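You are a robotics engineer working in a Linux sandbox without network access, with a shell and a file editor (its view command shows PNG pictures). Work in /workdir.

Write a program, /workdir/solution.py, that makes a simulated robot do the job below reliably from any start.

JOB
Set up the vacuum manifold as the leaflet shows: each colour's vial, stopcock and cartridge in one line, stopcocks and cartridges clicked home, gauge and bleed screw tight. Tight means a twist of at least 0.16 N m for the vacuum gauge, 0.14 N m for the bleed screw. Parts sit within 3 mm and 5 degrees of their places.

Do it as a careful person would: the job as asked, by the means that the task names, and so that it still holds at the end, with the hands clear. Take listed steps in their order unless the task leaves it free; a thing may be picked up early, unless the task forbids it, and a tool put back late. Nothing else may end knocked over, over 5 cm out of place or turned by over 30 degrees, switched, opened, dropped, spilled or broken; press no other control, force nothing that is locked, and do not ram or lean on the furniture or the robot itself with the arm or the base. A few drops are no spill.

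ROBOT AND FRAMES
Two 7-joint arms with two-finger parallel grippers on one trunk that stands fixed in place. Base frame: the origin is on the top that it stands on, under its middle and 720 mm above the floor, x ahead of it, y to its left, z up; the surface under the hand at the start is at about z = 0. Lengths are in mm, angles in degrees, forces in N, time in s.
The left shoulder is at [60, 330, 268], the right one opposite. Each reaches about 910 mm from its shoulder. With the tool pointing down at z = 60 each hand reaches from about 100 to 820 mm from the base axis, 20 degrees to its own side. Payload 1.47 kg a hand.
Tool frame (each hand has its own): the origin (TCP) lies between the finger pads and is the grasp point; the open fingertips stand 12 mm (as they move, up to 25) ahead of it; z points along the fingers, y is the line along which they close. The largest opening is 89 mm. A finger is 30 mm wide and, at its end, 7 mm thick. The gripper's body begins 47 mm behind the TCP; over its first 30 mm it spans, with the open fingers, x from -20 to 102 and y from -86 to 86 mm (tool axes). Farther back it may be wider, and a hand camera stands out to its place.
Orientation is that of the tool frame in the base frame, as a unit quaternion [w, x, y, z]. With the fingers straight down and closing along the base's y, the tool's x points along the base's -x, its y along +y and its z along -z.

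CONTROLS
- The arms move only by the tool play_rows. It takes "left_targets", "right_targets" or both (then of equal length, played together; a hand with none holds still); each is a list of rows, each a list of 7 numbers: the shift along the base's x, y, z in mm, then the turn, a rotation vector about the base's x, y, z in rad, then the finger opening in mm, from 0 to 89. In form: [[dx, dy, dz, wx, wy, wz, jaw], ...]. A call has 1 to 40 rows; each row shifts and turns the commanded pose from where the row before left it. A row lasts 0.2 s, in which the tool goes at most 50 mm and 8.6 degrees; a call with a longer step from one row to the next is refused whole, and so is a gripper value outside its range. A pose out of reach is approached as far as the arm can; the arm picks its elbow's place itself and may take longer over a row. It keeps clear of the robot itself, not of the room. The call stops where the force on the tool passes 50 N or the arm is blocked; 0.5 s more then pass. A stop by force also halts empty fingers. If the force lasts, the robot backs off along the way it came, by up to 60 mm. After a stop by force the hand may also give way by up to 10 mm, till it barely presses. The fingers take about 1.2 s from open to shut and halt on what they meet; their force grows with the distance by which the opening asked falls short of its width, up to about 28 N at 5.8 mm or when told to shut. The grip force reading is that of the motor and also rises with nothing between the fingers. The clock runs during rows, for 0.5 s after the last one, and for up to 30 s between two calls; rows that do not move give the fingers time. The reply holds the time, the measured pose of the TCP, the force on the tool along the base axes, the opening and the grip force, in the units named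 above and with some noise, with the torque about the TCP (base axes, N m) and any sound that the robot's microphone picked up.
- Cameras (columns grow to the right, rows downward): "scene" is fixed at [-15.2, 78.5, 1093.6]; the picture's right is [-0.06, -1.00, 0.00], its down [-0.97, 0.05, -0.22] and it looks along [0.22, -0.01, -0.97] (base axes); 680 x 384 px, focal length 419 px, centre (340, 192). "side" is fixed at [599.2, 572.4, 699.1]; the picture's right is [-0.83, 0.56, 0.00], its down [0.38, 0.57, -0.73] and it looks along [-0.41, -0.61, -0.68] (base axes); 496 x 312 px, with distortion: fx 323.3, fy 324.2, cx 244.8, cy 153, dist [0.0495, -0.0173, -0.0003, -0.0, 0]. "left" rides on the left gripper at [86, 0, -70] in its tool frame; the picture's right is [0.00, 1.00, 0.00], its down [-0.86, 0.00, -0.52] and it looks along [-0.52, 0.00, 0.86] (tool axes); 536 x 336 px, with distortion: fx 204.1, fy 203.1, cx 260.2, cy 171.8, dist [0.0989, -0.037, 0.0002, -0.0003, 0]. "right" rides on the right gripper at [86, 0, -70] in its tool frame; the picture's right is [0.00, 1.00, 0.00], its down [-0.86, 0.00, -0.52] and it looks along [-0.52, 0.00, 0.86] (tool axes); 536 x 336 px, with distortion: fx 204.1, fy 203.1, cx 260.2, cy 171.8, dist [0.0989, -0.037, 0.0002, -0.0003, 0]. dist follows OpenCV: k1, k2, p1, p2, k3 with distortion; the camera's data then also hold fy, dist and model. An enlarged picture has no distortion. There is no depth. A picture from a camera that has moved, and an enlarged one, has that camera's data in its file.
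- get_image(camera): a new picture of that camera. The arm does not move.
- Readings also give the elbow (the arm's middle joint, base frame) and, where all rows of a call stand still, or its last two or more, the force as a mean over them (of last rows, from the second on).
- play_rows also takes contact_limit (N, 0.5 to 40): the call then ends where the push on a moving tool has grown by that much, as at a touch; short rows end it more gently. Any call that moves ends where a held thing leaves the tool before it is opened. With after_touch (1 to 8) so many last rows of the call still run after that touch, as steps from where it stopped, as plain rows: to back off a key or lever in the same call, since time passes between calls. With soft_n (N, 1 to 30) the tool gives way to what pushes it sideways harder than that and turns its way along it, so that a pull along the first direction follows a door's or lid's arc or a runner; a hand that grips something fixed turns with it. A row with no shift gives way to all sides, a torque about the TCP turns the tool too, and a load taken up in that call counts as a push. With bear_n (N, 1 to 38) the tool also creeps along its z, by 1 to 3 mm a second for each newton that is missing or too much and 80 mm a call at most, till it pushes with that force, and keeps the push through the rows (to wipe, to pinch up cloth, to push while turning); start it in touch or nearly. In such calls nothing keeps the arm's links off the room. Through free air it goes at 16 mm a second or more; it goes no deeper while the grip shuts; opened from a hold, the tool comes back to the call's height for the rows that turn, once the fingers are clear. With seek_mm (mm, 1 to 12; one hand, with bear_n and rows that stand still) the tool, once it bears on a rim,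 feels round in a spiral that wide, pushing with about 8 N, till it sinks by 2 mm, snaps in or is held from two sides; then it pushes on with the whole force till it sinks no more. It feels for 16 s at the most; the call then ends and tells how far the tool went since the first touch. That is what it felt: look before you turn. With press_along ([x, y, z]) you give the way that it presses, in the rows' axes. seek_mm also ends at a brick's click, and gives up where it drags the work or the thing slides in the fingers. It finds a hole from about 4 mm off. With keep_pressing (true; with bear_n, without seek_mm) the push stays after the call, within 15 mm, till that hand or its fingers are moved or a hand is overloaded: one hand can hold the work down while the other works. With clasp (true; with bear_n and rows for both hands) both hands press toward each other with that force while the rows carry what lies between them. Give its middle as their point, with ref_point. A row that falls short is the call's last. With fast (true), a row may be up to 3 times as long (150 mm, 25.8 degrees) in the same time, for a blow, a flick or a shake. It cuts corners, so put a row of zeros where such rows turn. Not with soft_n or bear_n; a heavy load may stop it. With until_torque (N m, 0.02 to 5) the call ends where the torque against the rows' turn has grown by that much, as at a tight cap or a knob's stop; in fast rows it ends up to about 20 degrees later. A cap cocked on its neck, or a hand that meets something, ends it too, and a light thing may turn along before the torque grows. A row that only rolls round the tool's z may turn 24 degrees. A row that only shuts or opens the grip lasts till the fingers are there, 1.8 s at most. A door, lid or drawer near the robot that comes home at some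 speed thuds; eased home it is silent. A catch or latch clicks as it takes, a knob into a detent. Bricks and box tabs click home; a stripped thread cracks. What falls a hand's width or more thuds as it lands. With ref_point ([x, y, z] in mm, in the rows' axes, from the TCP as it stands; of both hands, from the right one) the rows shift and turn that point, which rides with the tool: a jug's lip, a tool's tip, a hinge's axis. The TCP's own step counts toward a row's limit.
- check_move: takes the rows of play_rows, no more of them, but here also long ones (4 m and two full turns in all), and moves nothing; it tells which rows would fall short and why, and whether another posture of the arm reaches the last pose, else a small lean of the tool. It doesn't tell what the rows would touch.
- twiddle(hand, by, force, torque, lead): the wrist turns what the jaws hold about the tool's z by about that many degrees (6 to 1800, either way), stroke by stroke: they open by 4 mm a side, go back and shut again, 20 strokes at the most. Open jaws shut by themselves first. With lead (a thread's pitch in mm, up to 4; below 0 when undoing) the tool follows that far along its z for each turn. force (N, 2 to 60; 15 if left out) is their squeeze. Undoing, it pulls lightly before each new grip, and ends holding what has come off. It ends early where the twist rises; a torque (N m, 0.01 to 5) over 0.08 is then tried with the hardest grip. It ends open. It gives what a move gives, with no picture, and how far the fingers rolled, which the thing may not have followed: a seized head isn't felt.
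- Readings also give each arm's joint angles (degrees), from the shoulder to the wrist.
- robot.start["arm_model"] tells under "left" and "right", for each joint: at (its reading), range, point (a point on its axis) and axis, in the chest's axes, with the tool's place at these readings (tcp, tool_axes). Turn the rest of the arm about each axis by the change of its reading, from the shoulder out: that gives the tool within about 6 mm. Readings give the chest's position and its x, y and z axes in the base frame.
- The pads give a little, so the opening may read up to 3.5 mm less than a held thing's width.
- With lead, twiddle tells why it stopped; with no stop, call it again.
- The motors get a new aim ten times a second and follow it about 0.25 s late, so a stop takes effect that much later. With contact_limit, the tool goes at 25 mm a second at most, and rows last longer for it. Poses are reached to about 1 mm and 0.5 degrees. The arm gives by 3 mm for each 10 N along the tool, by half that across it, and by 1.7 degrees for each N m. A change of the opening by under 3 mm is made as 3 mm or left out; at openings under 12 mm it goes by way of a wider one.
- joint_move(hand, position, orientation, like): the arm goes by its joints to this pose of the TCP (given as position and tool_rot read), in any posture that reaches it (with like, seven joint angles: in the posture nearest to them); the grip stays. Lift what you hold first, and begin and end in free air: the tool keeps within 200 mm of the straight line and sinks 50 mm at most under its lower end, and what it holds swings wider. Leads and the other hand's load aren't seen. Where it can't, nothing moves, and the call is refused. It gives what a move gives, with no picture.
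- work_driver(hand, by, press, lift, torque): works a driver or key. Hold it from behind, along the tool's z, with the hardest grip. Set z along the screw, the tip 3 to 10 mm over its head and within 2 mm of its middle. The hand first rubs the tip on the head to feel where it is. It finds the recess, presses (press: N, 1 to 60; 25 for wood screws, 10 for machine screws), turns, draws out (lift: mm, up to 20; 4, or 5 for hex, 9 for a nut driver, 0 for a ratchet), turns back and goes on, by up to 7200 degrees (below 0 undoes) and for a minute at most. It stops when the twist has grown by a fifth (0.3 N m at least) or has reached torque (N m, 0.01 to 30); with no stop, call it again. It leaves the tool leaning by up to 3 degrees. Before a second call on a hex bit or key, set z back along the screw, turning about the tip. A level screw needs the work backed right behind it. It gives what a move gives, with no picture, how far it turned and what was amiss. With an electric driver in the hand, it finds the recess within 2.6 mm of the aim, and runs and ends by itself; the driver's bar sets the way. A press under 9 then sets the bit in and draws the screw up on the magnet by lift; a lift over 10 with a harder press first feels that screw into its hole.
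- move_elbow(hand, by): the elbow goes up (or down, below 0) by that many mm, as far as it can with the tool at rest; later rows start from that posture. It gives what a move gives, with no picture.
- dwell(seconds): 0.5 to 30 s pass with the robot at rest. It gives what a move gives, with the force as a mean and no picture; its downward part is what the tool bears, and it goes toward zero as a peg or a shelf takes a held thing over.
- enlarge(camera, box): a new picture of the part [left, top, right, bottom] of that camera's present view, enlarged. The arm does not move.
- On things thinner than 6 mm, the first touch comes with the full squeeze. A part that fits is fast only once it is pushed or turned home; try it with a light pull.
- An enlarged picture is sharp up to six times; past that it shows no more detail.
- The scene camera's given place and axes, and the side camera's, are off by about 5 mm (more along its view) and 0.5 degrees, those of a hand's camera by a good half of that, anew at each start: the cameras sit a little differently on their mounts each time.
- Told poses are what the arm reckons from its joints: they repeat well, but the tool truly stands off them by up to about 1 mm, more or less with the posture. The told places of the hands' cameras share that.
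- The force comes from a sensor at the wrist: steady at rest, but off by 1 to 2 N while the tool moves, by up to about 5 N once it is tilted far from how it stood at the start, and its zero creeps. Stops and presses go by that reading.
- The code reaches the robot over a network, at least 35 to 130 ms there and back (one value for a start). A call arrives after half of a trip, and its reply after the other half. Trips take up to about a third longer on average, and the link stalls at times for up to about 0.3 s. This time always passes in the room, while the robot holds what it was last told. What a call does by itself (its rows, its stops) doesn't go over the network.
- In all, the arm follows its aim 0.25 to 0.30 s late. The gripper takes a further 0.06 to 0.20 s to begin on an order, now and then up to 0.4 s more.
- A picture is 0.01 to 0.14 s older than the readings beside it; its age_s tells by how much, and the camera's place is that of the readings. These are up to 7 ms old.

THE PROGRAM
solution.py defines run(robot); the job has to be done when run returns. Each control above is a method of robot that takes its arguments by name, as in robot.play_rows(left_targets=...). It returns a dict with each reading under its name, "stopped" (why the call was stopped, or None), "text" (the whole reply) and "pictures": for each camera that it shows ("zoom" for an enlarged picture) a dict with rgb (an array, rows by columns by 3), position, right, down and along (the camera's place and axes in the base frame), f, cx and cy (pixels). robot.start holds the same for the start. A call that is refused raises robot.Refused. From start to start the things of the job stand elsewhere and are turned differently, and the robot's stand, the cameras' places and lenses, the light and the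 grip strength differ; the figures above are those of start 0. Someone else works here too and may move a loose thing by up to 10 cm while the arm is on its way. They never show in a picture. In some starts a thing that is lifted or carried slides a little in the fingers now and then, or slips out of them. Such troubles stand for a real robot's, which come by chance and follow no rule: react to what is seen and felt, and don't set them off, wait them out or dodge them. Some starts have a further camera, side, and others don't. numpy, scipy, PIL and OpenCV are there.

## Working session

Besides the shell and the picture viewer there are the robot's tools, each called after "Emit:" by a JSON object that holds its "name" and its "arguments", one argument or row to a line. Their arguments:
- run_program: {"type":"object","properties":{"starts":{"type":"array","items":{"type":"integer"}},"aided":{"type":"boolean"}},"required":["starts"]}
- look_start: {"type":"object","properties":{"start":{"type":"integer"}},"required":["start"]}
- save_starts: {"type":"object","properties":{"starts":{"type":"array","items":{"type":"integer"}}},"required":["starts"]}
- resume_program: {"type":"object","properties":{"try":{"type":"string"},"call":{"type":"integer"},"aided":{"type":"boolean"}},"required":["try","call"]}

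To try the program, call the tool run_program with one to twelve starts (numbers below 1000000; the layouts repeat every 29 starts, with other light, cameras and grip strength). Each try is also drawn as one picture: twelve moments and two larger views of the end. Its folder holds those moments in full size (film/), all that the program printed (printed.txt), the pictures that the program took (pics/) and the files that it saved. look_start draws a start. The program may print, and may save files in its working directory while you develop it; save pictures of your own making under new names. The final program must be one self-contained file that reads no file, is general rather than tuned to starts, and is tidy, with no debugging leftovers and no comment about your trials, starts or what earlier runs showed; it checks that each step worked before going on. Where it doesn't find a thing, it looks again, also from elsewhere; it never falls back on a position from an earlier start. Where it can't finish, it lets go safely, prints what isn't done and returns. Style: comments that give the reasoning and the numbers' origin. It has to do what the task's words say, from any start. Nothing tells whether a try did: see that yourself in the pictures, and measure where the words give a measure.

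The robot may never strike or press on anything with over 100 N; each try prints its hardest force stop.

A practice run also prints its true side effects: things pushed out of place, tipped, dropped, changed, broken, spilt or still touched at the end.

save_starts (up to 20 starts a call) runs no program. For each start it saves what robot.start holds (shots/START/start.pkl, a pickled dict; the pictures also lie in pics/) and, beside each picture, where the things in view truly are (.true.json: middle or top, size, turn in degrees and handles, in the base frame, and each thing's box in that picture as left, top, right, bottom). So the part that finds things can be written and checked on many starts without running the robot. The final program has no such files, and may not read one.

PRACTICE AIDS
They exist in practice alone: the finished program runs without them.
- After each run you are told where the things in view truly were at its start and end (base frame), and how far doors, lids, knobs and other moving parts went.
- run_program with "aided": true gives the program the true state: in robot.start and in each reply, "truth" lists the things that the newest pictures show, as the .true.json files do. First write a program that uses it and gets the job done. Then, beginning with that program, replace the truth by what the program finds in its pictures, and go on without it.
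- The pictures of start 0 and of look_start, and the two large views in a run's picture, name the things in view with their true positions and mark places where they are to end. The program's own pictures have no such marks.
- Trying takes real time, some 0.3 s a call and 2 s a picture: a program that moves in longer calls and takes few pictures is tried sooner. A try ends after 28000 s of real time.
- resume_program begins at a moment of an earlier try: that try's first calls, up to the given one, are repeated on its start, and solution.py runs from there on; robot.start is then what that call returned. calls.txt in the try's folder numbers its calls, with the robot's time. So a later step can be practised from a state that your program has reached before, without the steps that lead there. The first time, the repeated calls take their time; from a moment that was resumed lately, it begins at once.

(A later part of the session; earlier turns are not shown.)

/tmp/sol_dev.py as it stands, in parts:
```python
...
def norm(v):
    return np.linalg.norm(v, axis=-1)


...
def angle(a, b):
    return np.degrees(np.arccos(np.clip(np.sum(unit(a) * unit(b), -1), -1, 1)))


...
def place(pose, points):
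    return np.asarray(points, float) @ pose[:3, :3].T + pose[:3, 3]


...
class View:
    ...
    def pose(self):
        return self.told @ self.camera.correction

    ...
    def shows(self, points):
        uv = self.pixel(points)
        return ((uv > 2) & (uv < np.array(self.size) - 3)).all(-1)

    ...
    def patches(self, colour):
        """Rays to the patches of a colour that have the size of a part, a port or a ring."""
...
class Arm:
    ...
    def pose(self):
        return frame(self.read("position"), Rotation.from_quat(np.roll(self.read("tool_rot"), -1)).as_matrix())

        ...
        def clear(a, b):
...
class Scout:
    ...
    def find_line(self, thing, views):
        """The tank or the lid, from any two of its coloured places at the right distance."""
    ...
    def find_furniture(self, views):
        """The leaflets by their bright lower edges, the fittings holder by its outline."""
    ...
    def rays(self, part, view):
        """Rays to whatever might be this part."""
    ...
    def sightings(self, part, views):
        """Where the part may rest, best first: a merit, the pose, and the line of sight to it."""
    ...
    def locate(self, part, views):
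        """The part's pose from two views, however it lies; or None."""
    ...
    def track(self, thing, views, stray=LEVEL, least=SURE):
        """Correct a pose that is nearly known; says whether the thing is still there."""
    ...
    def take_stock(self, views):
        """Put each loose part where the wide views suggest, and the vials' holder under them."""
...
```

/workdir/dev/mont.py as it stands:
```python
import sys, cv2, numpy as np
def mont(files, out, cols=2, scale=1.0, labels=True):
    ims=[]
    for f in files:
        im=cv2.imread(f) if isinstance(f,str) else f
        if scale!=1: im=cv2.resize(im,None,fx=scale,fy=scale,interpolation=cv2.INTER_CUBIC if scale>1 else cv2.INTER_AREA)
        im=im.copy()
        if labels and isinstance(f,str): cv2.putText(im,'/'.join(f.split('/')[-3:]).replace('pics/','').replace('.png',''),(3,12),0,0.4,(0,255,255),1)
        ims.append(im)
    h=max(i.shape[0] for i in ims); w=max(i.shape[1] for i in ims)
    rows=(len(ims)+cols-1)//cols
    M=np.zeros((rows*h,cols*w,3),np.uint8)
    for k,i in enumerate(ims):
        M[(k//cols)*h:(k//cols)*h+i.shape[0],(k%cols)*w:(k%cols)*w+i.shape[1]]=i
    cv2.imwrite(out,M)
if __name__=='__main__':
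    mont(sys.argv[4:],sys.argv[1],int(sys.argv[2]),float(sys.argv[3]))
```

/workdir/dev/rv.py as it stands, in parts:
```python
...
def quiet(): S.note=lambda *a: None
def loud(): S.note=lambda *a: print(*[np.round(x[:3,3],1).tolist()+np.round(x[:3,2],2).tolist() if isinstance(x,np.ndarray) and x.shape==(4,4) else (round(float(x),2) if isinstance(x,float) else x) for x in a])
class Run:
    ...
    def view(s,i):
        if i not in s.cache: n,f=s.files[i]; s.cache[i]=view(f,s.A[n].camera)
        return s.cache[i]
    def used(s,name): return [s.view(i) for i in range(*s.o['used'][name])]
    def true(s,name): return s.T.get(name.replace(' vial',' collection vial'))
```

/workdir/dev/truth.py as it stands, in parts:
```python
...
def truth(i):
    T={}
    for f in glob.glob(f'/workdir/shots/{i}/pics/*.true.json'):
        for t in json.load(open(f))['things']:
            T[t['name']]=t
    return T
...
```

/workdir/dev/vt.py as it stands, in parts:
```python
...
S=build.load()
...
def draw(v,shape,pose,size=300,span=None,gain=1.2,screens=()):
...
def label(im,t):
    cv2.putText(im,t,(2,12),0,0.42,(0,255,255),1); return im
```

```bash
cd /workdir && cat dev/src/05_scout.py; cat dev/src/09_dev.py; cat dev/rv.py dev/vt.py dev/build.py
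```

```text
# ---------------------------------------------------------------------------------------------
# Finding things
# ---------------------------------------------------------------------------------------------

BENCH = ((-60, 700), (-760, 820))       # the part of the bench that the arms can reach, x and y
SURE = 0.5                              # a fit to the wrong patch seldom meets half its edges


def turned_copies(pose, axis, angles, about=(0, 0, 0)):
    """The pose turned by each angle round an axis in the base frame, through a point of its own."""
    pivot = place(pose, about)
    return [frame(pivot) @ frame(axes=turn(axis, a)) @ frame(-pivot) @ pose for a in angles]


class Scout:
    """Keeps the room's things up to date from the hand cameras."""

    def __init__(self, room, arms):
        self.room, self.arms = room, arms
        self.tank = Thing("tank", TANK)
        self.holders = [Thing("fittings holder", FITTINGS_HOLDER), Thing("vial holder", VIAL_HOLDER)]
        self.leaflets = [Thing("leaflet", LEAFLET) for _ in range(2)]
        self.wall = Thing("wall", Shape(Solid((0, 300), (-1500, 1500), (0, 1500))))
        self.lid = Part("lid")
        self.parts = ([Part(kind, c) for kind in ("vial", "stopcock", "cartridge") for c in COLOURS]
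                      + [Part("gauge"), Part("bleed")])
        self.home = set()       # the parts that have been set in
        room.things += [self.wall, self.tank, self.lid, *self.holders, *self.leaflets, *self.parts]

    def loose(self):
        return [p for p in self.parts if p not in self.home and all(p is not a.load for a in self.arms)]

    def screens(self, *but):
        """What is known well enough to count on its hiding what lies behind it."""
        hands = [Thing("hand", hand_shape(a.gap)[0], a.pose) for a in self.arms if a.load]
        return hands + [t for t in (self.tank, self.lid, *self.holders, *self.home)
                        if t.pose is not None and t not in but]

    # -- in pictures

    def find_line(self, thing, views):
        """The tank or the lid, from any two of its coloured places at the right distance."""
        height = RING_HEIGHT if thing is self.tank else PORT_HEIGHT - 4
        floor = LID_HEIGHT if thing in self.home else 0
        found = []
        for view in views:
            spots = [(LINE[c], view.at_height(ray, height + floor)) for c in COLOURS for ray in view.patches(c)]
            poses = []
            for (a, p), (b, q) in itertools.combinations(spots, 2):
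                if a[0] < b[0] and abs(norm(q - p) / (b[0] - a[0]) - 1) < 0.15:
                    axes = axes_along(Z, q - p)
                    poses.append(frame(((p + q) - axes @ (a + b)) / 2 - height * Z, axes))
            found += [fit([view], thing.shape, pose, LEVEL, screens=self.screens(thing, self.lid))
                      for pose in poses[:40]]
        score, pose = max(found, key=lambda f: f[0], default=(0, None))
        note('find_line', thing.name, score, pose)  # DEV
        return pose if score > 0.4 else None

    def find_furniture(self, views):
        """The leaflets by their bright lower edges, the fittings holder by its outline."""
        holder, feet, plates = self.holders[0], [], []
        foot = Solid((-1, 1), (-210, 210), (0, 0))
        for view in views:
            for pose in view.outlines(foot, "white", ((380, 800), (-1150, 750)), 4, range(-12, 13, 2), 6,
                                      lambda normal: normal[0] < 0):
                face = pose @ frame(axes=turn(Z, -90) @ turn(X, LEAFLET_SLOPE))
                along = [shifted(face, face[:3, 0] * k) for k in range(-120, 121, 15)]
                feet.append(fit([view], LEAFLET, along, LEVEL, reaches=(10, 8, 5, 3))[1])
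            for pose in view.outlines(holder.shape.solids[0], "dark", BENCH, 4, range(0, 180, 5), 4):
                plates += turned_copies(pose, Z, (0, 90, 180, 270))
        feet = [fit(views, LEAFLET, pose, LEVEL, reaches=(8, 5, 3)) for pose in feet]
        for leaflet in self.leaflets:
            score, pose = max(feet, key=lambda f: f[0], default=(0, None))
            if score > 0.08:
                leaflet.pose = pose
                feet = [f for f in feet if abs(f[1][1, 3] - pose[1, 3]) > 400]
            note('leaflet', score, pose)  # DEV
        # The leaflets are tents, 193 mm deep, that stand against the wall.
        self.wall.pose = frame(X * (min([t.pose[0, 3] for t in self.leaflets if t.pose is not None] + [510]) + 180))
        if plates:
            score, pose = fit(views, holder.shape, plates, LEVEL, reaches=(8, 8, 5, 3, 2))
            holder.pose = pose if score > 0.25 else holder.pose
            note('holder', score, pose)  # DEV

    def floors(self, view, ray):
        """The heights that a part seen along this ray may rest on; none if the ray ends out of
        reach, on a leaflet, on the wall or on the robot."""
        way = np.linspace(view.eye, view.at_height(ray, 12), 100)
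        if min(norm((way[-1] - arm.shoulder)[:2]) for arm in self.arms) > 760:
            return []
        for thing in self.leaflets + self.room.things[:5]:
            if thing.pose is not None and thing.distance(way).min() < -4:
                return []
        tops = [(self.holders[0], 16), (self.holders[1], 25), (self.tank, RING_HEIGHT), (self.lid, 14)]
        heights = [(t, t.pose[2, 3] + top) for t, top in tops if t.pose is not None]
        return [0] + [h for t, h in heights if t.distance(view.at_height(ray, h - 2)) < 0]

    def resting(self, part, spot_at, floors):
        """For each way to rest, the poses to try; spot_at gives the spot's place for its height."""
        for (axes, height), floor in itertools.product(part.rests, floors):
            if floor + height >= 0:
                spot = floor + height + axes[2, 2] * part.spot
                if abs(axes[2, 2]) < 0.9 or part.kind == "stopcock":
                    yield [frame(spot_at(spot) - part.spot * a[:, 2], a)
                           for a in (turn(Z, yaw) @ axes for yaw in range(0, 360, 30))]
                else:       # seen from above, a patch's middle tells its height only roughly
                    yield [frame([*spot_at(spot + k)[:2], floor + height], axes) for k in (-9, -3, 3, 9)]

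    def rays(self, part, view):
        """Rays to whatever might be this part."""
        if part.colour:
            return view.patches(part.colour)
        corners = [view.at_height(view.ray(c), 0)[:2] for c in itertools.product(*zip((0, 0), view.size))]
        area = np.clip(np.array([np.min(corners, 0), np.max(corners, 0)]).T, *np.array(BENCH).T[..., None])
        if np.diff(area).min() < 50:
            return []
        top = part.shape.solids[-1]
        rounds = view.outlines(top, "any", area, 1.25, count=int(np.prod(np.diff(area)) / 5e4) + 4)
        rays = [unit(place(pose, top.middle) - view.eye) for pose in rounds]
        if part.kind == "gauge":    # on its side it shows its brass stem, 20 mm from the drum's middle
            rays += [unit(view.at_height(ray, 20) + turn(Z, yaw) @ X * 20 - view.eye)
                     for ray in view.patches("yellow") for yaw in range(0, 360, 60)
                     if feature(view.sample(view.pixel(view.at_height(ray, 20) + turn(Z, yaw) @ X * 17)[None, None]),
                                "dark") > feature(np.median(view.rgb[::8, ::8], (0, 1)), "dark") + 3]
        return rays

    def sightings(self, part, views):
        """Where the part may rest, best first: a merit, the pose, and the line of sight to it."""
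        found = []
        for k, view in enumerate(views):
            for ray in self.rays(part, view):
                for poses in self.resting(part, lambda height: view.at_height(ray, height), self.floors(view, ray)):
                    score, pose = fit([view], part.shape, poses, LEVEL, reaches=(6, 5, 3, 1.5))
                    found.append((score, pose, k))
        rated = []
        for score, pose, k in found:
            # Only the right way to rest puts the part in the same place in another view too.
            support = max([s for s, other, j in found if j != k and norm(other[:3, 3] - pose[:3, 3]) < 7] + [0])
            spot = place(pose, part.spot * Z)
            rated.append((score + 0.5 * support, pose,
                          spot + np.arange(-60, 200, 3.0)[:, None] * unit(views[k].eye - spot)))
        best = []
        for sighting in sorted(rated, key=lambda r: -r[0]):
            if len(best) < 8 and all(norm(place(sighting[1] - b[1], part.shape.middle)) > 20 for b in best):
                best.append(sighting)
        return best

    def find_leads(self, parts, views):
        """Give each part the likeliest resting poses that the views suggest, best first.

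        A patch in a picture is one thing only, so parts that look alike are sought together, and
        the part with the clearest lead claims its patch first.
        """
        rivals = {p: self.sightings(p, views) for p in self.loose() if p.colour in [q.colour for q in parts]}
        taken = [t for t in (self.tank, self.lid, *self.home) if t.pose is not None]
        while rivals:
            ranked = {part: sorted([(merit - 0.5 * any(self.explains(t, part, way) for t in taken), pose)
                                    for merit, pose, way in seen] + [(0, None)] * 2, key=lambda r: -r[0])
                      for part, seen in rivals.items()}
            part = max(ranked, key=lambda p: 2 * ranked[p][0][0] - ranked[p][1][0])
            part.leads = [pose for merit, pose in ranked[part][:3] if merit > 0.3]
            taken += [Thing(part.name, part.shape, pose) for pose in part.leads[:1]]
            note('leads', part.name, [(round(float(m), 2), place(p, part.shape.middle).round().tolist()) for m, p in ranked[part][:3] if p is not None])  # DEV
            del rivals[part]

    @staticmethod
    def explains(thing, part, way):
        """Whether this line of sight meets the thing where it might be mistaken for the part."""
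        if norm(way - thing.middle).min() > thing.shape.radius + 5:
            return False
        local = place(inverse(thing.pose), way)
        return any(s.distance(local).min() < 3 for s in thing.shape.solids
                   if not part.colour or s.look == part.colour)

    def locate(self, part, views):
        """The part's pose from two views, however it lies; or None."""
        a, b = views
        rays = [[], []]
        for seen, view in zip(rays, views):
            if part.colour:
                seen += view.patches(part.colour)
            else:
                self.find_leads([part], [view])
                seen += [unit(place(pose, part.spot * Z) - view.eye) for pose in part.leads]
        slants = [turn(Z, yaw) @ turn(X, slope) for slope in range(0, 181, 30)
                  for yaw in range(0, 360, 30 if slope % 180 else 360)]
        rolls = range(0, 360, 60 if part.kind == "stopcock" else 360)
        screens, found = self.screens(part), []
        for u, v in itertools.product(*rays):
            (s, t), *_ = np.linalg.lstsq(np.c_[u, -v], b.eye - a.eye, rcond=None)
            spot = (a.eye + s * u + b.eye + t * v) / 2
            if norm(a.eye + s * u - spot) < 4 and -5 < spot[2] < 200:
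                poses = [frame(spot - axes[:, 2] * part.spot, axes @ turn(Z, roll))
                         for axes in slants for roll in rolls]
                score, pose = fit(views, part.shape, poses, screens=screens)
                ways = [spot + np.arange(-15, 15, 3.0)[:, None] * ray for ray in (u, v)]
                known = [t for t in (self.tank, self.lid, *self.home) if t.pose is not None]
                twice = any(all(self.explains(t, part, way) for way in ways) for t in known)
                found.append((score - 0.2 * twice, pose))
        score, pose = max(found, key=lambda f: f[0], default=(0, None))
        if pose is None:
            return None
        if part.kind == "stopcock":
            score, pose = fit(views, part.shape, turned_copies(pose, pose[:3, 2], range(0, 360, 15)),
                              screens=screens, reaches=(2, 2, 1.2))
        # A plain rest, where it fits as well, is the more exact: the bench's height is known.
        spot = place(pose, part.spot * Z)
        poses = self.resting(part, lambda height: np.r_[spot[:2], height], self.floors(a, unit(spot - a.eye)) or [0])
        rest_score, rest = fit(views, part.shape, sum(poses, []), LEVEL, screens=screens)
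        note('locate', part.name, score, pose, rest_score, rest)  # DEV
        if rest_score > score - 0.06:
            score, pose = max(score, rest_score), rest
        return pose if score > SURE else None

    def track(self, thing, views, stray=LEVEL, least=SURE):
        """Correct a pose that is nearly known; says whether the thing is still there."""
        poses = [shifted(thing.pose, step) for step in (0 * X, 5 * X, -5 * X, 5 * Y, -5 * Y)]
        score, pose = fit(views, thing.shape, poses, stray, screens=self.screens(thing))
        note('track', thing.name, score, pose, 'moved', norm(place(pose, thing.shape.middle) - thing.middle))  # DEV
        if score > least:
            thing.pose = pose
        return score > least

    def calibrate(self, views):
        """Find how each hand camera truly sits, from the tank's rings seen from all round.

        The unknowns are each camera's shift and turn, the tank's place, and for each view a
        small shift of its own for the arm's error. Their spreads are those stated for the robot.
        """
        cameras, tank = [arm.camera for arm in self.arms], self.tank
        spreads = np.r_[np.tile(np.r_[3, 3, 4, np.radians([0.35] * 3)], 2), 30, 30, 1, [0.5] * 3 * len(views)]
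        total = np.zeros(len(spreads))
        for reach in (12, 10, 8, 5, 3, 2, 1.2, 1.2):
            normal, pull = np.diag(spreads ** -2.0), -total / spreads ** 2
            for k, view in enumerate(views):
                own = slice(15 + 3 * k, 18 + 3 * k)
                _, points, across, offset, sure, step, _ = find_edges(
                    view, TANK, shifted(tank.pose, total[own])[None], reach)
                slope, c, axes = np.zeros((len(points), len(spreads))), 6 * cameras.index(view.camera), view.pose[:3, :3]
                slope[:, c:c + 6] = -np.c_[across @ axes, np.cross(points - view.eye, across) @ axes]
                slope[:, 12:15] = np.c_[across[:, :2], np.cross(points - tank.middle, across)[:, 2]]
                slope[:, own] = across
                weight = sure ** 2 / (1 + (offset / (2 * step)) ** 2) ** 2 / (2 * step) ** 2
                normal += slope.T @ (weight[:, None] * slope)
                pull += slope.T @ (weight * offset)
            move = np.linalg.solve(normal, pull)
            total += move
            for camera, m in zip(cameras, move[:12].reshape(2, 6)):
                camera.correction = camera.correction @ frame(m[:3], Rotation.from_rotvec(m[3:]).as_matrix())
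            tank.pose = frame(tank.pose[:3, 3] + (*move[12:14], 0), turn(Z, np.degrees(move[14])) @ tank.pose[:3, :3])
        note('calib', total[:3], np.degrees(total[3:6]), total[6:9], np.degrees(total[9:12]), tank.pose, total[15:])  # DEV

    # -- with the arms

    def go_and_see(self, arm, point, wish=lambda tool, sight: 0, through=(), reach=260):
        """Bring the arm's camera to where it sees the point well; says whether it could.

        wish adds a cost for a tool pose and for the line from the point to the camera. The point
        stays within 32 degrees of the tool's z, where the fingers never hide it.
        """
        options, now = [], arm.pose
        for yaw, lean, inward, aside in itertools.product(range(0, 360, 30), (0, 22, -18), (6, 32), (-25, 0, 25)):
            axes = pointing_down(yaw, lean)
            sight = -axes @ unit([-np.tan(np.radians(inward)), np.tan(np.radians(aside)), 1])
            tool = frame(point + reach * sight - axes @ CAMERA_PLACE, axes)
            cost = wish(tool, sight) + abs(lean) / 50 + abs(angle(sight, Z) - 25) / 40
            if cost < np.inf and angle(sight, Z) < 48:
                effort = norm(tool[:3, 3] - now[:3, 3]) / 500 + angle(axes[:, 0], now[:3, 0]) / 150
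                options.append((cost + effort, cost, tool, sight))
        usable, outline = [], arm.outline()
        for _, cost, tool, sight in sorted(options, key=lambda o: o[0]):
            way = point + np.arange(20, reach, 10.0)[:, None] * sight
            sight_gap, points = self.room.distance(way, through).min(), place(tool, outline)
            if sight_gap > 2 and points[:, 2].min() > 110 and self.room.distance(points, (arm.load,)).min() > 18:
                q = arm.posture(tool)
                if q is not None:
                    cost += max(22 - sight_gap, 0) / 6 + arm.strain(q) + 0.4 * np.abs(q - arm.joints).max()
                    usable.append((cost, q, way))
            if len(usable) == 24:
                break
        for _, q, way in sorted(usable, key=lambda u: u[0])[:4]:
            try:
                if arm.other.clearance_from(way) < 70 and not arm.other.load:
                    arm.other.park()
                arm.travel(q)
                return True
            except Setback as setback:
                note('go_and_see', setback)  # DEV
                continue
        return False

    def overview(self, arm, y, yaw):
        """A wide view from over the leaflet's height; the camera looks across the bench's middle."""
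        toward_camera = pointing_down(yaw)[:, 0]
        for draw in (0, 0.3, 0.6):      # nearer to the easy spot in front of the arm, if need be
            spot = (1 - draw) * (np.array([350, y, 435]) + 80 * toward_camera) + draw * (arm.shoulder + (340, 0, 160))
            q = arm.posture(frame(spot, pointing_down(yaw)))
            if q is not None:
                try:
                    if arm.other.clearance_from(spot[None]) < 250 and not arm.other.load:
                        arm.other.park()
                    arm.travel(q)
                    break
                except Setback:
                    continue
        return arm.camera.panorama()

    def overviews(self, round_):
        """Two wide views by each free hand. Each round takes them from other places."""
        middle = 0 if self.tank.pose is None else self.tank.pose[1, 3] - 55
        spread, yaws = ((240, (180, 0)), (400, (150, 30)), (120, (230, 310)))[round_ % 3]
        return [self.overview(arm, middle + arm.side * spread, yaw)
                for yaw in yaws for arm in self.arms if not arm.load]

    def survey(self):
        """Find everything and calibrate the cameras; says whether the tank was found."""
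        views = []
        for round_ in range(3):
            views += self.overviews(round_)
            self.tank.pose = self.find_line(self.tank, views)
            if self.tank.pose is not None:
                break
        else:
            return False
        self.find_furniture(views)
        self.lid.pose = self.find_line(self.lid, views)
        close, rings = [], place(self.tank.pose, (0, -6, RING_HEIGHT))
        for arm in self.arms:
            # A camera's offset turns with the hand, so it shows between views of unlike heading.
            headings = [X, -X]
            for _ in range(4):
                def new_heading(tool, sight):
                    steep = abs(sight @ self.tank.pose[:3, 1]) < 0.35      # over the long walls
                    return 2 * (not steep) - min(angle(tool[:3, 0], h) for h in headings) / 15
                if self.go_and_see(arm, rings, new_heading, (self.tank,), 230):
                    close.append(arm.camera.look(rings, 190))
                    headings.append(arm.pose[:3, 0])
        self.calibrate(views + close)
        self.find_furniture(views)
        self.lid.pose = self.find_line(self.lid, views)
        self.take_stock(views)
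        return True

    def take_stock(self, views):
        """Put each loose part where the wide views suggest, and the vials' holder under them."""
        self.find_leads(self.loose(), views)
        for part in self.loose():
            part.pose = part.leads[0] if part.leads else None
        feet = [p.pose[:3, 3] for p in self.loose() if p.kind == "vial" and p.pose is not None and p.pose[2, 2] > 0.9]
        if len(feet) > 1:
            holder, axes = self.holders[1], axes_along(Z, np.linalg.svd(feet - np.mean(feet, 0))[2][0])
            poses = [frame(np.mean(feet, 0) * (1, 1, 0) + k * axes[:, 0], axes) for k in (0, -23, 23)]
            holder.pose = max((fit([v], holder.shape, poses, LEVEL) for v in views), key=lambda f: f[0])[1]
            note('vial holder', holder.pose, poses[0])  # DEV

    def close_views(self, arm, point, through, span=150):
        """Two views of a point, at least 28 degrees apart so that they tell its height."""
        views = []

        def apart(tool, sight):
            return np.inf if any(angle(sight, v.eye - point) < 28 for v in views) else 0

        for _ in range(2):
            for eye in (arm, arm.other):
                if not eye.load and self.go_and_see(eye, point, apart, through):
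                    views.append(eye.camera.look(point, span))
                    break
        return views

    def examine(self, part, arm):
        """Find the part exactly: where it was last, then round there, then on the whole bench."""
        for round_ in range(4):
            guesses = ([part.pose] if part.pose is not None else []) + part.leads
            visited = []
            while guesses and len(visited) < 4:
                part.pose = guesses.pop(0)
                point = part.middle
                if any(norm(point - v) < 25 for v in visited):
                    continue
                visited.append(point)
                views = self.close_views(arm, point, (part,), 260 if part is self.lid else 150)
                if len(views) < 2:
                    continue
                pose = self.find_line(part, views) if part is self.lid else self.locate(part, views)
                if pose is not None:
                    part.pose, part.leads = pose, []
                    self.check_neighbours(part, views)
                    return
                # It may have been moved by a hand's width or have rolled, so look wider from here.
                wide = views[-1].camera.look(point, 420)
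                guesses = self.guesses(part, [wide]) + guesses
            part.pose = None
            if round_ < 3:
                part.leads = self.guesses(part, self.overviews(round_))
        raise Setback(f"the {part.name} can't be found")

    def guesses(self, part, views):
        if part is self.lid:
            return [pose for pose in [self.find_line(part, views)] if pose is not None]
        self.find_leads([part], views)
        return part.leads[:2]

    def check_neighbours(self, part, views):
        """The fingers pass within millimetres of what lies next to the part, so refit that too."""
        for thing in self.loose() + self.holders:
            if thing is part or thing.pose is None or thing.distance(part.middle) > part.shape.radius + 45:
                continue
            if thing in self.holders:
                self.track(thing, views, (3, 3, 0.05, 0.05, 0.05, 1), 0.25)
            elif all(v.shows(thing.middle) for v in views):
                pose = self.locate(thing, views)
                thing.pose = thing.pose if pose is None else pose

# DEV<
LOGFILE = None
def note(*a):
    global LOGFILE
    if LOGFILE is None: LOGFILE = open('log.txt', 'w')
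    def f(x):
        if isinstance(x, np.ndarray):
            if x.shape == (4, 4): return '[%s z%s x%s]' % (np.round(x[:3, 3], 1).tolist(), np.round(x[:3, 2], 3).tolist(), np.round(x[:3, 0], 2).tolist())
            return np.round(x, 2).tolist()
        return round(float(x), 2) if isinstance(x, (float, np.floating)) else x
    print(*[f(x) for x in a], file=LOGFILE, flush=True)
def trace(arm, control, arguments, reply):
    extra = [l for l in reply['text'].split('\n') if not l.startswith(('left_', 'right_', 'chest', 'time', 'truth', 'left joints', 'right joints'))]
    if control == 'check_move':
        if 'short' in reply['text']: note('   .', arm.name, control, extra)
        return
    opts = {k: v for k, v in arguments.items() if not k.endswith('targets') and k not in ('hand', 'position', 'orientation', 'like')}
    if 'like' in arguments: opts['dq'] = round(float(np.abs(arm.read('joint angles') - arguments['like']).max()), 1)
    note('   .', '%.1f' % reply.get('time', 0), arm.name[0], control[:5], opts or '', arm.read('position'), 'F', arm.read('ft_force'), 'gap', arm.gap, [e[:150] for e in extra] or '')
# DEV>
# reload the views of a d1 run
import sys,pickle; sys.path.insert(0,'/workdir/dev')
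from vt import *
def quiet(): S.note=lambda *a: None
def loud(): S.note=lambda *a: print(*[np.round(x[:3,3],1).tolist()+np.round(x[:3,2],2).tolist() if isinstance(x,np.ndarray) and x.shape==(4,4) else (round(float(x),2) if isinstance(x,float) else x) for x in a])
class Run:
    def __init__(s,d):
        s.dir=f'/workdir/runs/{d}'; s.start=int(d.split('start')[1]); s.o=o=pickle.load(open(s.dir+'/out.pkl','rb'))
        class R: start=pickle.load(open(f'/workdir/shots/{s.start%29}/start.pkl','rb'))
        s.room=S.Room(); rd=dict(R.start); s.A={n:S.Arm(R,n,s.room,rd) for n in('left','right')}
        s.A['left'].other=s.A['right']; s.A['right'].other=s.A['left']
        for n,a in s.A.items(): a.camera.correction=o['corr'][n]; a.camera.gains=o['gains'][n]
        s.sc=sc=S.Scout(s.room,list(s.A.values())); sc.tank.pose=o['tank']
        for t,p in zip(sc.holders+sc.leaflets,o['furniture']): t.pose=p
        for p in sc.parts+[sc.lid]: p.pose=o['lead'][p.name]
        s.P={p.name:p for p in sc.parts+[sc.lid]}
        files=sorted(glob.glob(s.dir+'/pics/*_zoom.png')); s.files=[]; k=0
        for n,cx in o['views']: s.files.append((n,files[k:k+len(cx)])); k+=len(cx)
        s.T=truth(s.start%29); s.cache={}
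    def view(s,i):
        if i not in s.cache: n,f=s.files[i]; s.cache[i]=view(f,s.A[n].camera)
        return s.cache[i]
    def used(s,name): return [s.view(i) for i in range(*s.o['used'][name])]
    def true(s,name): return s.T.get(name.replace(' vial',' collection vial'))
# offline vision tools
import sys,glob,json,numpy as np,cv2,time
sys.path.insert(0,'/workdir/dev')
import build,geo
from mont import mont
from truth import truth
S=build.load()
class Cam:
    def __init__(s): s.correction=np.eye(4); s.gain=None
    def balance(s,rgb):
        if s.gain is None:
            m=np.median(rgb,(0,1)); s.gain=(m.mean()/m*[.94,1,1.04]).astype(np.float32)
        return s.gain
def view(files,cam=None):
    if isinstance(files,str): files=[files]
    return S.View([geo.load(f) for f in files],cam or Cam())
def draw(v,shape,pose,size=300,span=None,gain=1.2,screens=()):
    c=S.place(pose,shape.middle); uv=v.pixel(c); mm=(c-v.eye)@v.pose[:3,2]/v.f
    span=span or 2.3*shape.radius; k=size/(span/mm)
    M=np.array([[k,0,size/2-k*uv[0]],[0,k,size/2-k*uv[1]]])
    im=np.clip(cv2.warpAffine(v.rgb,M,(size,size),flags=cv2.INTER_CUBIC)*gain,0,255).astype(np.uint8)[...,::-1].copy()
    h,p,ac,off,sure,step,_=S.find_edges(v,shape,pose[None],1.2,screens)
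    for q,o,s,st in zip(v.pixel(p),off,sure,step):
        met=s*s/(1+(o/max(st,.65))**4)
        cv2.circle(im,tuple(np.round((M@[*q,1])*8).astype(int)),9,(255,255,0) if met>.5 else (255,0,255),-1,cv2.LINE_AA,3)
    return im
def label(im,t):
    cv2.putText(im,t,(2,12),0,0.42,(0,255,255),1); return im
"""build.py [final] [extra files...] -> /workdir/solution.py"""
import sys,glob,re
def source(final=False,extra=(),upto=None):
    out=[]
    for f in sorted(glob.glob('/workdir/dev/src/*.py'))+list(extra):
        if upto and f.split('/')[-1][:2].isdigit() and int(f.split('/')[-1][:2])>upto: continue
        out.append(open(f).read())
    s=''.join(out)
    if final:
        s=re.sub(r'(?ms)^[ ]*# DEV<.*?# DEV>\n','',s)
        s=re.sub(r'(?m)^.*# DEV$\n','',s)
        s=re.sub(r'\n{4,}','\n\n\n',s).rstrip()+'\n'
    return s
def load(upto=None):
    import types
    src=source(upto=upto); open('/tmp/sol_dev.py','w').write(src)
    m=types.ModuleType('sol'); exec(compile(src,'/tmp/sol_dev.py','exec'),m.__dict__); return m
if __name__=='__main__':
    a=sys.argv[1:]; final='final' in a
    open('/workdir/solution.py','w').write(source(final,[x for x in a if x!='final']))
```

```bash
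cd /workdir && cat dev/d1.py; cat dev/truth.py; cat dev/tleads.py; ls dev; python - <<'E'
import sys; sys.path.insert(0,'dev')
from truth import truth
T=truth(0)
for k,v in T.items(): print(k, {a:b for a,b in v.items() if a not in ('box','name')})
E
```

```text
def run(robot):
    import time
    room, readings = Room(), dict(robot.start)
    arms = [Arm(robot, n, room, readings) for n in ("left", "right")]
    arms[0].other, arms[1].other = arms[1], arms[0]
    sc = Scout(room, arms); t0 = time.time()
    import pickle
    VIEWS = []
    oldinit = View.__init__
    def init(self, pictures, camera):
        oldinit(self, pictures, camera); VIEWS.append((camera.arm.name, [float(p['cx']) for p in pictures]))
    View.__init__ = init
    sc.survey(); note('SURVEYED', time.time() - t0, time.process_time())
    out = dict(tank=sc.tank.pose, corr={a.name: a.camera.correction for a in arms}, gains={a.name: a.camera.gains for a in arms},
               furniture=[t.pose for t in sc.holders + sc.leaflets], lead={p.name: p.pose for p in sc.parts + [sc.lid]}, exact={}, views=VIEWS, nsurvey=len(VIEWS), used={})
    for part in [sc.lid] + sc.parts:
        n = len(VIEWS)
        if part.pose is not None:
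            arm = arms[0] if part.pose[1, 3] > 0 else arms[1]
            if norm((part.middle - arm.shoulder)[:2]) < 170 and norm((part.middle - arm.other.shoulder)[:2]) < 720: arm = arm.other
            try:
                sc.close_views(arm, part.middle, (part,), 260 if part is sc.lid else 150)
                options = []
                for yaw in range(0, 360, 45):
                    tool = frame(part.middle * (1, 1, 0) + Z * (part.middle[2] * 2 + 85), pointing_down(yaw))
                    q = arm.posture(tool, None, arm.other.joints)
                    if q is not None and room.distance(place(tool, arm.outline())).min() > 15: options.append(q)
                if options:
                    arm.travel(min(options, key=lambda q: np.abs(q - arm.joints).max()))
                    arm.camera.look(part.middle, 260 if part is sc.lid else 130)
            except Setback as e:
                note('SETBACK', e)
        out['used'][part.name] = (n, len(VIEWS))
        pickle.dump(out, open('out.pkl', 'wb'))
    note('DONE', time.time() - t0, time.process_time())
import json,glob
def truth(i):
    T={}
    for f in glob.glob(f'/workdir/shots/{i}/pics/*.true.json'):
        for t in json.load(open(f))['things']:
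            T[t['name']]=t
    return T
if __name__=='__main__':
    import pickle,os
    for i in range(29):
        T=truth(i)
        d=pickle.load(open(f'/workdir/shots/{i}/start.pkl','rb'))
        print(i,'cams',list(d['pictures']),'L',d['left_position'],'R',d['right_position'],'sh',d['arm_model']['left']['point'][0],d['chest position'], 'sc',d['pictures']['scene']['position'],d['pictures']['scene']['f'])
        s=''
        for n in sorted(T):
            t=T[n]
            nm=''.join(w[:2] if k else w[0] for k,w in enumerate(n.split()))
            if 'vial' in n and not ('green' in n or 'yellow' in n): continue
            s+=f"{nm}({t['centre'][0]:.0f},{t['centre'][1]:.0f},{t['centre'][2]:.0f};{t['yaw']:.0f},{t['tilt']}) "
        print('   ',s)
import sys; sys.path.insert(0,'/workdir/dev')
from rv import *
from multiprocessing import Pool
def one(d):
    r=Run(d); sc=r.sc; L={}; out=[]
    def note(*a):
        if a[0]=='leads': L[a[1]]=a[2]
        elif a[0] in('holder','leaflet','find_line'): out.append(f"{a[0][:4]} {a[-2]:.2f} {np.round(a[-1][:2,3]).tolist()}")
    S.note=note; t0=time.time()
    V=[r.view(i) for i in range(4)]
    for t in sc.holders+sc.leaflets: t.pose=None
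    sc.find_furniture(V); sc.lid.pose=sc.find_line(sc.lid,V); sc.take_stock(V)
    s=f"{d} {time.time()-t0:.0f}s tank {r.o['tank'][:2,3].round()} "+' '.join(out)+'\n    '
    for p in sc.parts:
        t=r.true(p.name)
        if t is None: continue
        good=[m for m,q in L[p.name] if S.norm(np.array(q)-t['centre'])<12]; bad=[(m,q) for m,q in L[p.name] if S.norm(np.array(q)-t['centre'])>=12]
        g=max(good,default=0); b=max(bad,default=(0,0))
        if g-b[0]<0.3: s+=f"{'!!' if g<=b[0] else ''}{p.name} {g:.2f} vs {b[0]:.2f}{b[1]}; "
    return s
if __name__=='__main__':
    runs=sys.argv[1:] or [d.split('/')[-1] for d in sorted(glob.glob('/workdir/runs/015*'))]
    for s in Pool(2).imap(one,runs): print(s)
build.py
d1.py
d2.py
e1.py
e2.py
e3.py
e4.py
e5.py
e6.py
e7.py
e8.py
ekin.py
elib.py
geo.py
kin0.py
mk.sh
mont.py
rv.py
src
tleads.py
truth.py
tune.py
vt.py
manifold lid {'centre': [131.0, 59.0, 19.0], 'size': [250.0, 82.0, 38.0], 'yaw': 93.0, 'tilt': 0, 'foot_top_z': [0.0, 38.0]}
red collection vial {'centre': [347.0, 313.0, 42.0], 'size': [16.0, 16.0, 74.0], 'yaw': -76.0, 'tilt': 0, 'foot_top_z': [5.0, 79.0]}
yellow collection vial {'centre': [258.0, 290.0, 42.0], 'size': [16.0, 16.0, 74.0], 'yaw': -76.0, 'tilt': 0, 'foot_top_z': [5.0, 79.0]}
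green collection vial {'centre': [392.0, 324.0, 42.0], 'size': [16.0, 16.0, 74.0], 'yaw': -76.0, 'tilt': 0, 'foot_top_z': [5.0, 79.0]}
blue collection vial {'centre': [303.0, 301.0, 42.0], 'size': [16.0, 16.0, 74.0], 'yaw': -76.0, 'tilt': 0, 'foot_top_z': [5.0, 79.0]}
vacuum gauge {'centre': [345.0, -359.0, 19.0], 'size': [40.0, 40.0, 37.0], 'yaw': -73.0, 'tilt': 0, 'foot_top_z': [0.0, 37.0]}
bleed screw {'centre': [39.0, -175.0, 15.0], 'size': [25.0, 25.0, 30.0], 'yaw': -120.0, 'tilt': 0, 'foot_top_z': [0.0, 30.0]}
red stopcock {'centre': [437.0, 77.0, 6.0], 'size': [13.0, 18.0, 28.0], 'yaw': -179.0, 'tilt': 90, 'foot_top_z': [-3.0, 14.0]}
yellow stopcock {'centre': [366.0, -88.0, 5.0], 'size': [13.0, 18.0, 28.0], 'yaw': -163.0, 'tilt': 90, 'foot_top_z': [-4.0, 15.0]}
green stopcock {'centre': [391.0, -331.0, 6.0], 'size': [13.0, 18.0, 28.0], 'yaw': 29.0, 'tilt': 90, 'foot_top_z': [-3.0, 14.0]}
blue stopcock {'centre': [45.0, -93.0, 6.0], 'size': [13.0, 18.0, 28.0], 'yaw': 142.0, 'tilt': 90, 'foot_top_z': [-3.0, 14.0]}
red cartridge {'centre': [392.0, 191.0, 9.0], 'size': [21.0, 21.0, 73.0], 'yaw': 47.0, 'tilt': 87, 'foot_top_z': [-3.0, 21.0]}
yellow cartridge {'centre': [383.0, 8.0, 9.0], 'size': [21.0, 21.0, 73.0], 'yaw': -164.0, 'tilt': 87, 'foot_top_z': [-3.0, 21.0]}
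green cartridge {'centre': [415.0, -79.0, 9.0], 'size': [21.0, 21.0, 73.0], 'yaw': -135.0, 'tilt': 87, 'foot_top_z': [-3.0, 21.0]}
blue cartridge {'centre': [106.0, -154.0, 9.0], 'size': [21.0, 21.0, 73.0], 'yaw': 15.0, 'tilt': 87, 'foot_top_z': [-3.0, 21.0]}
leaflet {'centre': [559.0, 60.0, 133.0], 'size': [420.0, 193.0, 265.0], 'yaw': -90.0, 'tilt': 0, 'foot_top_z': [0.0, 265.0]}
```

View /workdir/start0/pics/000_scene.png

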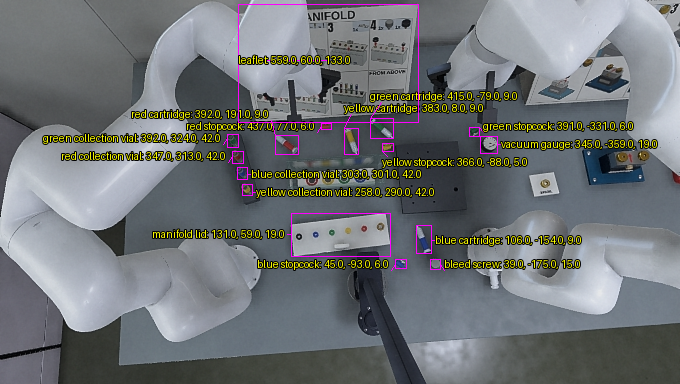

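```bash
cd /workdir && cat > dev/tlocate.py <<'E'
import sys; sys.path.insert(0,'/workdir/dev')
from rv import *
from multiprocessing import Pool
def tipdir(p,t):
    y=np.radians(t['yaw']+(90 if p.kind=='stopcock' else 0)); return np.array([np.cos(y),np.sin(y),0])
def one(d):
    r=Run(d); sc=r.sc; quiet(); t0=time.time()
    V=[r.view(i) for i in range(4)]
    for t in sc.holders+sc.leaflets: t.pose=None
    sc.find_furniture(V); sc.lid.pose=sc.find_line(sc.lid,V); sc.take_stock(V)
    s=d+'\n'; L={}
    S.note=lambda *a: L.__setitem__(a[0],a)
    for p in sc.parts:
        t=r.true(p.name); U=r.used(p.name)
        if t is None or len(U)<2: s+=f'   {p.name}: no views/truth\n'; continue
        if not all(v.shows(np.array(t['centre'])) for v in U[:2]): s+=f'   {p.name}: not in views\n'; continue
        L.clear(); t1=time.time(); pose=sc.locate(p,U[:2]); dt=time.time()-t1
        if pose is None: s+=f"   {p.name}: NONE {[round(float(x),2) for x in L.get('locate',(0,0,0,0,0))[2:5:2]]}\n"; continue
        l=L['locate']; p.pose=pose; m=p.middle; e=m-t['centre']; tilt=S.angle(pose[:3,2],S.Z)
        line=f"   {p.name:16s} free {l[2]:.2f} rest {l[4]:.2f} e {np.round(e,1).tolist()} tilt {tilt:.0f}/{t['tilt']} {dt:.1f}s"
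        bad=S.norm(e)>3 or abs(min(tilt,180-tilt)-min(t['tilt'],180-t['tilt']))>5 or max(l[2],l[4])<0.56
        if len(U)>2:
            ok=sc.track(p,U[2:]); line+=f" | hover {L['track'][2]:.2f} moved {L['track'][5]:.1f}"
            bad|=(L['track'][2]<0.52) or L['track'][5]>1.5
        if bad or 'all' in sys.argv: s+=line+'\n'
    return s
if __name__=='__main__':
    runs=[a for a in sys.argv[1:] if a!='all'] or [d.split('/')[-1] for d in sorted(glob.glob('/workdir/runs/015*'))]
    for s in Pool(2).imap(one,runs): print(s,end='')
E
OMP_NUM_THREADS=1 timeout 570 python dev/tlocate.py
```

```text
015_start32
   green vial: not in views
015_start41
   blue vial: not in views
   green stopcock   free 0.87 rest 0.74 e [1.9, 2.1, -3.3] tilt 90/90 0.3s | hover 0.87 moved 0.2
015_start44
   red stopcock     free 0.82 rest 0.73 e [0.3, 0.3, -1.0] tilt 96/90 0.8s
015_start46
   yellow stopcock  free 0.78 rest 0.68 e [3.8, -2.5, -3.3] tilt 89/90 0.3s | hover 0.70 moved 0.4
015_start48
   green vial: not in views
   blue stopcock    free 0.81 rest 0.70 e [-0.8, 3.5, -2.3] tilt 88/90 0.2s | hover 0.83 moved 0.4
015_start51
   yellow vial: not in views
   green vial: not in views
015_start52
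015_start55
   vacuum gauge: NONE [0.0, 0.0]
015_start56
   yellow vial      free 0.68 rest 0.72 e [-1.2, 0.6, -0.0] tilt 0/0 0.2s | hover 0.72 moved 2.0
015_start57
   blue vial: not in views
   yellow stopcock  free 0.66 rest 0.57 e [0.7, 0.9, -1.6] tilt 99/90 0.4s | hover 0.65 moved 0.3
   blue stopcock    free 0.75 rest 0.57 e [2.6, 0.4, -2.4] tilt 93/90 0.4s | hover 0.74 moved 0.6
```

```bash
cd /workdir && cat > /tmp/t1.py <<'E'
import sys; sys.path.insert(0,'/workdir/dev')
from rv import *
ims=[]
for d,n in [('41','green stopcock'),('46','yellow stopcock'),('48','blue stopcock'),('57','blue stopcock'),('57','yellow stopcock'),('44','red stopcock')]:
    r=Run('015_start'+d); quiet(); p=r.P[n]; U=r.used(n); pose=r.sc.locate(p,U[:2]); print(d,n,r.true(n)); print(np.round(pose,2)[:3])
    row=[draw(v,p.shape,pose,260,50) for v in U]
    while len(row)<3: row.append(row[-1]*0)
    ims.append(label(np.hstack(row),d+n))
cv2.imwrite('/workdir/view/a.png',np.vstack([np.hstack(ims[i:i+2]) for i in (0,2,4)]))
E
python /tmp/t1.py
```

```text
41 green stopcock {'name': 'green stopcock', 'centre': [344.0, -522.0, 6.0], 'size': [13.0, 18.0, 28.0], 'yaw': 54.0, 'tilt': 90, 'foot_top_z': [-3.0, 14.0]}
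[[ 7.0000e-02  5.8000e-01  8.1000e-01  3.3418e+02]
 [ 9.0000e-02  8.0000e-01 -5.9000e-01 -5.1178e+02]
 [-9.9000e-01  1.1000e-01  0.0000e+00  5.2600e+00]]
46 yellow stopcock {'name': 'yellow stopcock', 'centre': [445.0, 309.0, 6.0], 'size': [13.0, 18.0, 28.0], 'yaw': -34.0, 'tilt': 90, 'foot_top_z': [-3.0, 14.0], 'box': [168, 105, 186, 121]}
[[ 1.3000e-01  8.2000e-01 -5.5000e-01  4.5625e+02]
 [-1.2000e-01 -5.4000e-01 -8.3000e-01  3.1867e+02]
 [-9.8000e-01  1.7000e-01  3.0000e-02  4.9000e+00]]
48 blue stopcock {'name': 'blue stopcock', 'centre': [474.0, -447.0, 5.0], 'size': [13.0, 18.0, 28.0], 'yaw': 118.0, 'tilt': 90, 'foot_top_z': [-4.0, 15.0]}
[[-7.0000e-02 -4.6000e-01  8.9000e-01  4.6083e+02]
 [ 2.0000e-01  8.6000e-01  4.6000e-01 -4.5053e+02]
 [-9.8000e-01  2.1000e-01  3.0000e-02  4.8500e+00]]
57 blue stopcock {'name': 'blue stopcock', 'centre': [425.0, -70.0, 5.0], 'size': [13.0, 18.0, 28.0], 'yaw': 8.0, 'tilt': 90, 'foot_top_z': [-4.0, 15.0]}
[[ 5.0000e-02  9.9000e-01  1.5000e-01  4.2545e+02]
 [ 6.0000e-02  1.4000e-01 -9.9000e-01 -5.5760e+01]
 [-1.0000e+00  5.0000e-02 -5.0000e-02  5.8700e+00]]
57 yellow stopcock {'name': 'yellow stopcock', 'centre': [436.0, -205.0, 6.0], 'size': [13.0, 18.0, 28.0], 'yaw': -77.0, 'tilt': 90, 'foot_top_z': [-3.0, 14.0]}
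[[ 2.4000e-01 -1.0000e-01 -9.7000e-01  4.4978e+02]
 [-9.5000e-01 -2.4000e-01 -2.1000e-01 -1.9866e+02]
 [-2.1000e-01  9.6000e-01 -1.5000e-01  7.1000e+00]]
44 red stopcock {'name': 'red stopcock', 'centre': [265.0, 383.0, 6.0], 'size': [13.0, 18.0, 28.0], 'yaw': 119.0, 'tilt': 90, 'foot_top_z': [-3.0, 14.0], 'box': [84, 196, 100, 208]}
[[ 4.5000e-01 -1.8000e-01  8.7000e-01  2.5177e+02]
 [-8.7000e-01  1.2000e-01  4.8000e-01  3.7875e+02]
 [-1.9000e-01 -9.8000e-01 -1.0000e-01  6.8500e+00]]
```

View /workdir/view/a.png

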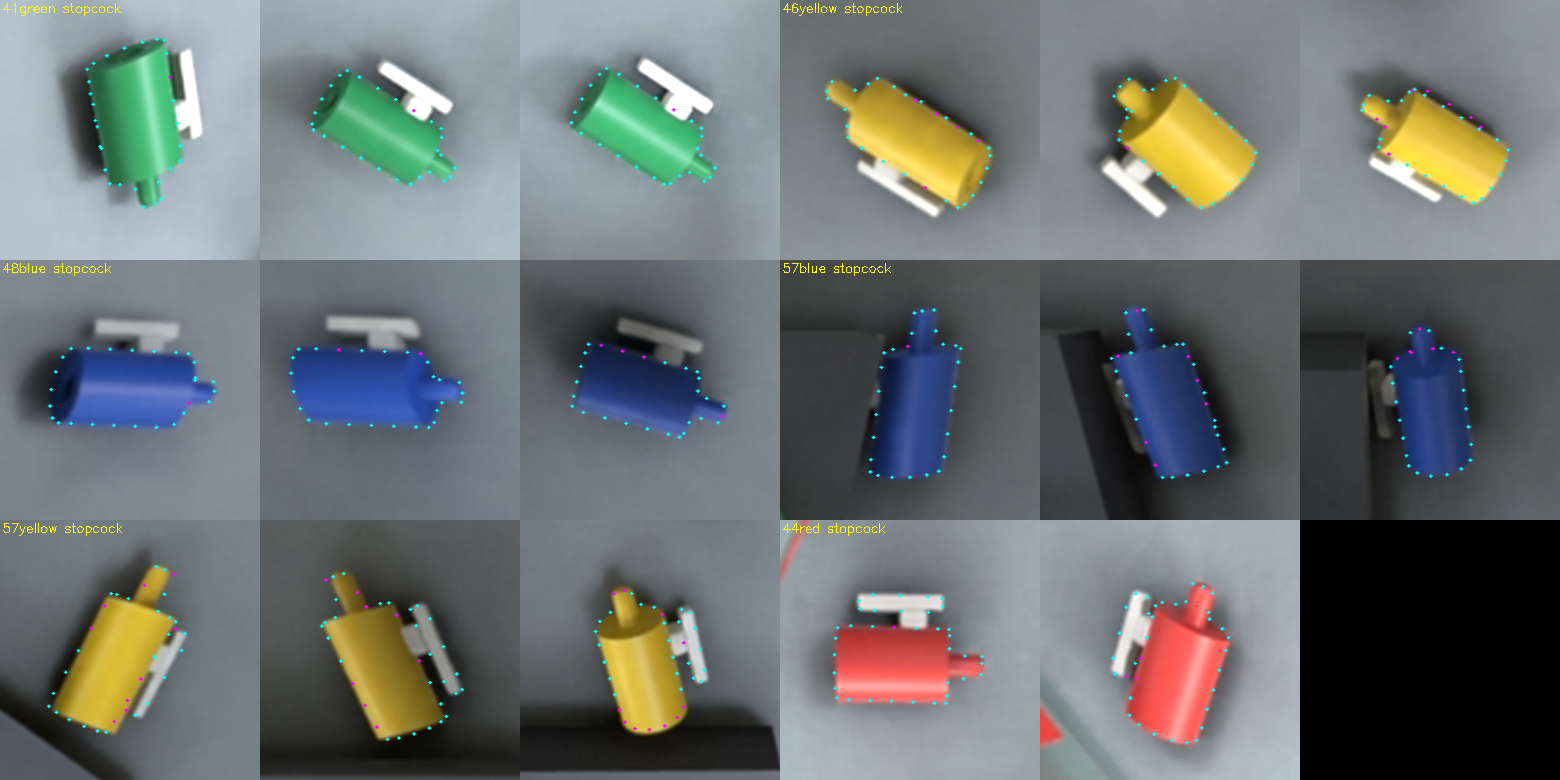

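```bash
cd /workdir && cat > /tmp/t1.py <<'E'
import sys; sys.path.insert(0,'/workdir/dev')
from rv import *
r=Run('015_start55'); loud(); n='vacuum gauge'; p=r.P[n]; U=r.used(n); print(r.true(n), p.pose)
sc=r.sc
for v in U:
    print(len(sc.rays(p,v)), len(v.patches('yellow')))
    print([(round(m,2),np.round(S.place(q,p.shape.middle)).tolist(),np.round(q[:3,2],2).tolist()) for m,q,w in sc.sightings(p,[v])])
cv2.imwrite('/workdir/view/a.png',np.hstack([np.clip(v.rgb*1.3,0,255).astype(np.uint8)[...,::-1] for v in U]))
E
python /tmp/t1.py
```

```text
{'name': 'vacuum gauge', 'centre': [273.0, -163.0, 20.0], 'size': [40.0, 40.0, 37.0], 'yaw': -178.0, 'tilt': 90, 'foot_top_z': [-8.0, 47.0]} [[ 9.99202517e-01 -1.49600775e-06  3.99290696e-02  2.74392114e+02]
 [ 3.99290696e-02  5.04109088e-06 -9.99202517e-01 -1.46306532e+02]
 [ 1.29352864e-06  1.00000000e+00  5.09680490e-06  2.00000859e+01]
 [ 0.00000000e+00  0.00000000e+00  0.00000000e+00  1.00000000e+00]]
9 2
[(np.float64(0.26), [151.0, -183.0, 19.0], [0.0, -0.0, -1.0]), (np.float64(0.22), [280.0, -164.0, 20.0], [-0.83, -0.55, -0.0]), (np.float64(0.19), [175.0, -181.0, 18.0], [0.0, 0.0, 1.0]), (np.float64(0.18), [302.0, -151.0, 18.0], [-0.0, -0.0, 1.0]), (np.float64(0.16), [248.0, -167.0, 20.0], [0.99, -0.12, 0.0]), (np.float64(0.15), [209.0, -171.0, 18.0], [-0.0, -0.0, 1.0]), (np.float64(0.12), [270.0, -187.0, 19.0], [0.0, -0.0, -1.0]), (np.float64(0.06), [158.0, -163.0, 19.0], [0.0, -0.0, -1.0])]
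11 2
[(np.float64(0.75), [273.0, -163.0, 20.0], [0.02, -1.0, 0.0]), (np.float64(0.22), [140.0, -132.0, 20.0], [0.13, -0.99, -0.0]), (np.float64(0.18), [170.0, -177.0, 19.0], [-0.0, -0.0, -1.0]), (np.float64(0.16), [161.0, -156.0, 20.0], [1.0, 0.04, 0.0]), (np.float64(0.16), [136.0, -154.0, 19.0], [-0.0, 0.0, -1.0]), (np.float64(0.15), [295.0, -145.0, 20.0], [-0.87, 0.49, 0.0]), (np.float64(0.12), [280.0, -120.0, 34.0], [0.0, -0.0, 1.0]), (np.float64(0.11), [262.0, -181.0, 19.0], [-0.0, 0.0, -1.0])]
9 2
[(np.float64(0.78), [273.0, -163.0, 20.0], [0.03, -1.0, 0.0]), (np.float64(0.29), [152.0, -184.0, 19.0], [-0.0, 0.0, -1.0]), (np.float64(0.24), [390.0, -272.0, 19.0], [-0.0, 0.0, -1.0]), (np.float64(0.17), [293.0, -150.0, 18.0], [0.0, -0.0, 1.0]), (np.float64(0.17), [295.0, -137.0, 36.0], [-0.9, 0.43, -0.0]), (np.float64(0.17), [274.0, -140.0, 20.0], [0.43, -0.9, -0.0]), (np.float64(0.15), [167.0, -169.0, 20.0], [0.81, 0.59, -0.0])]
```

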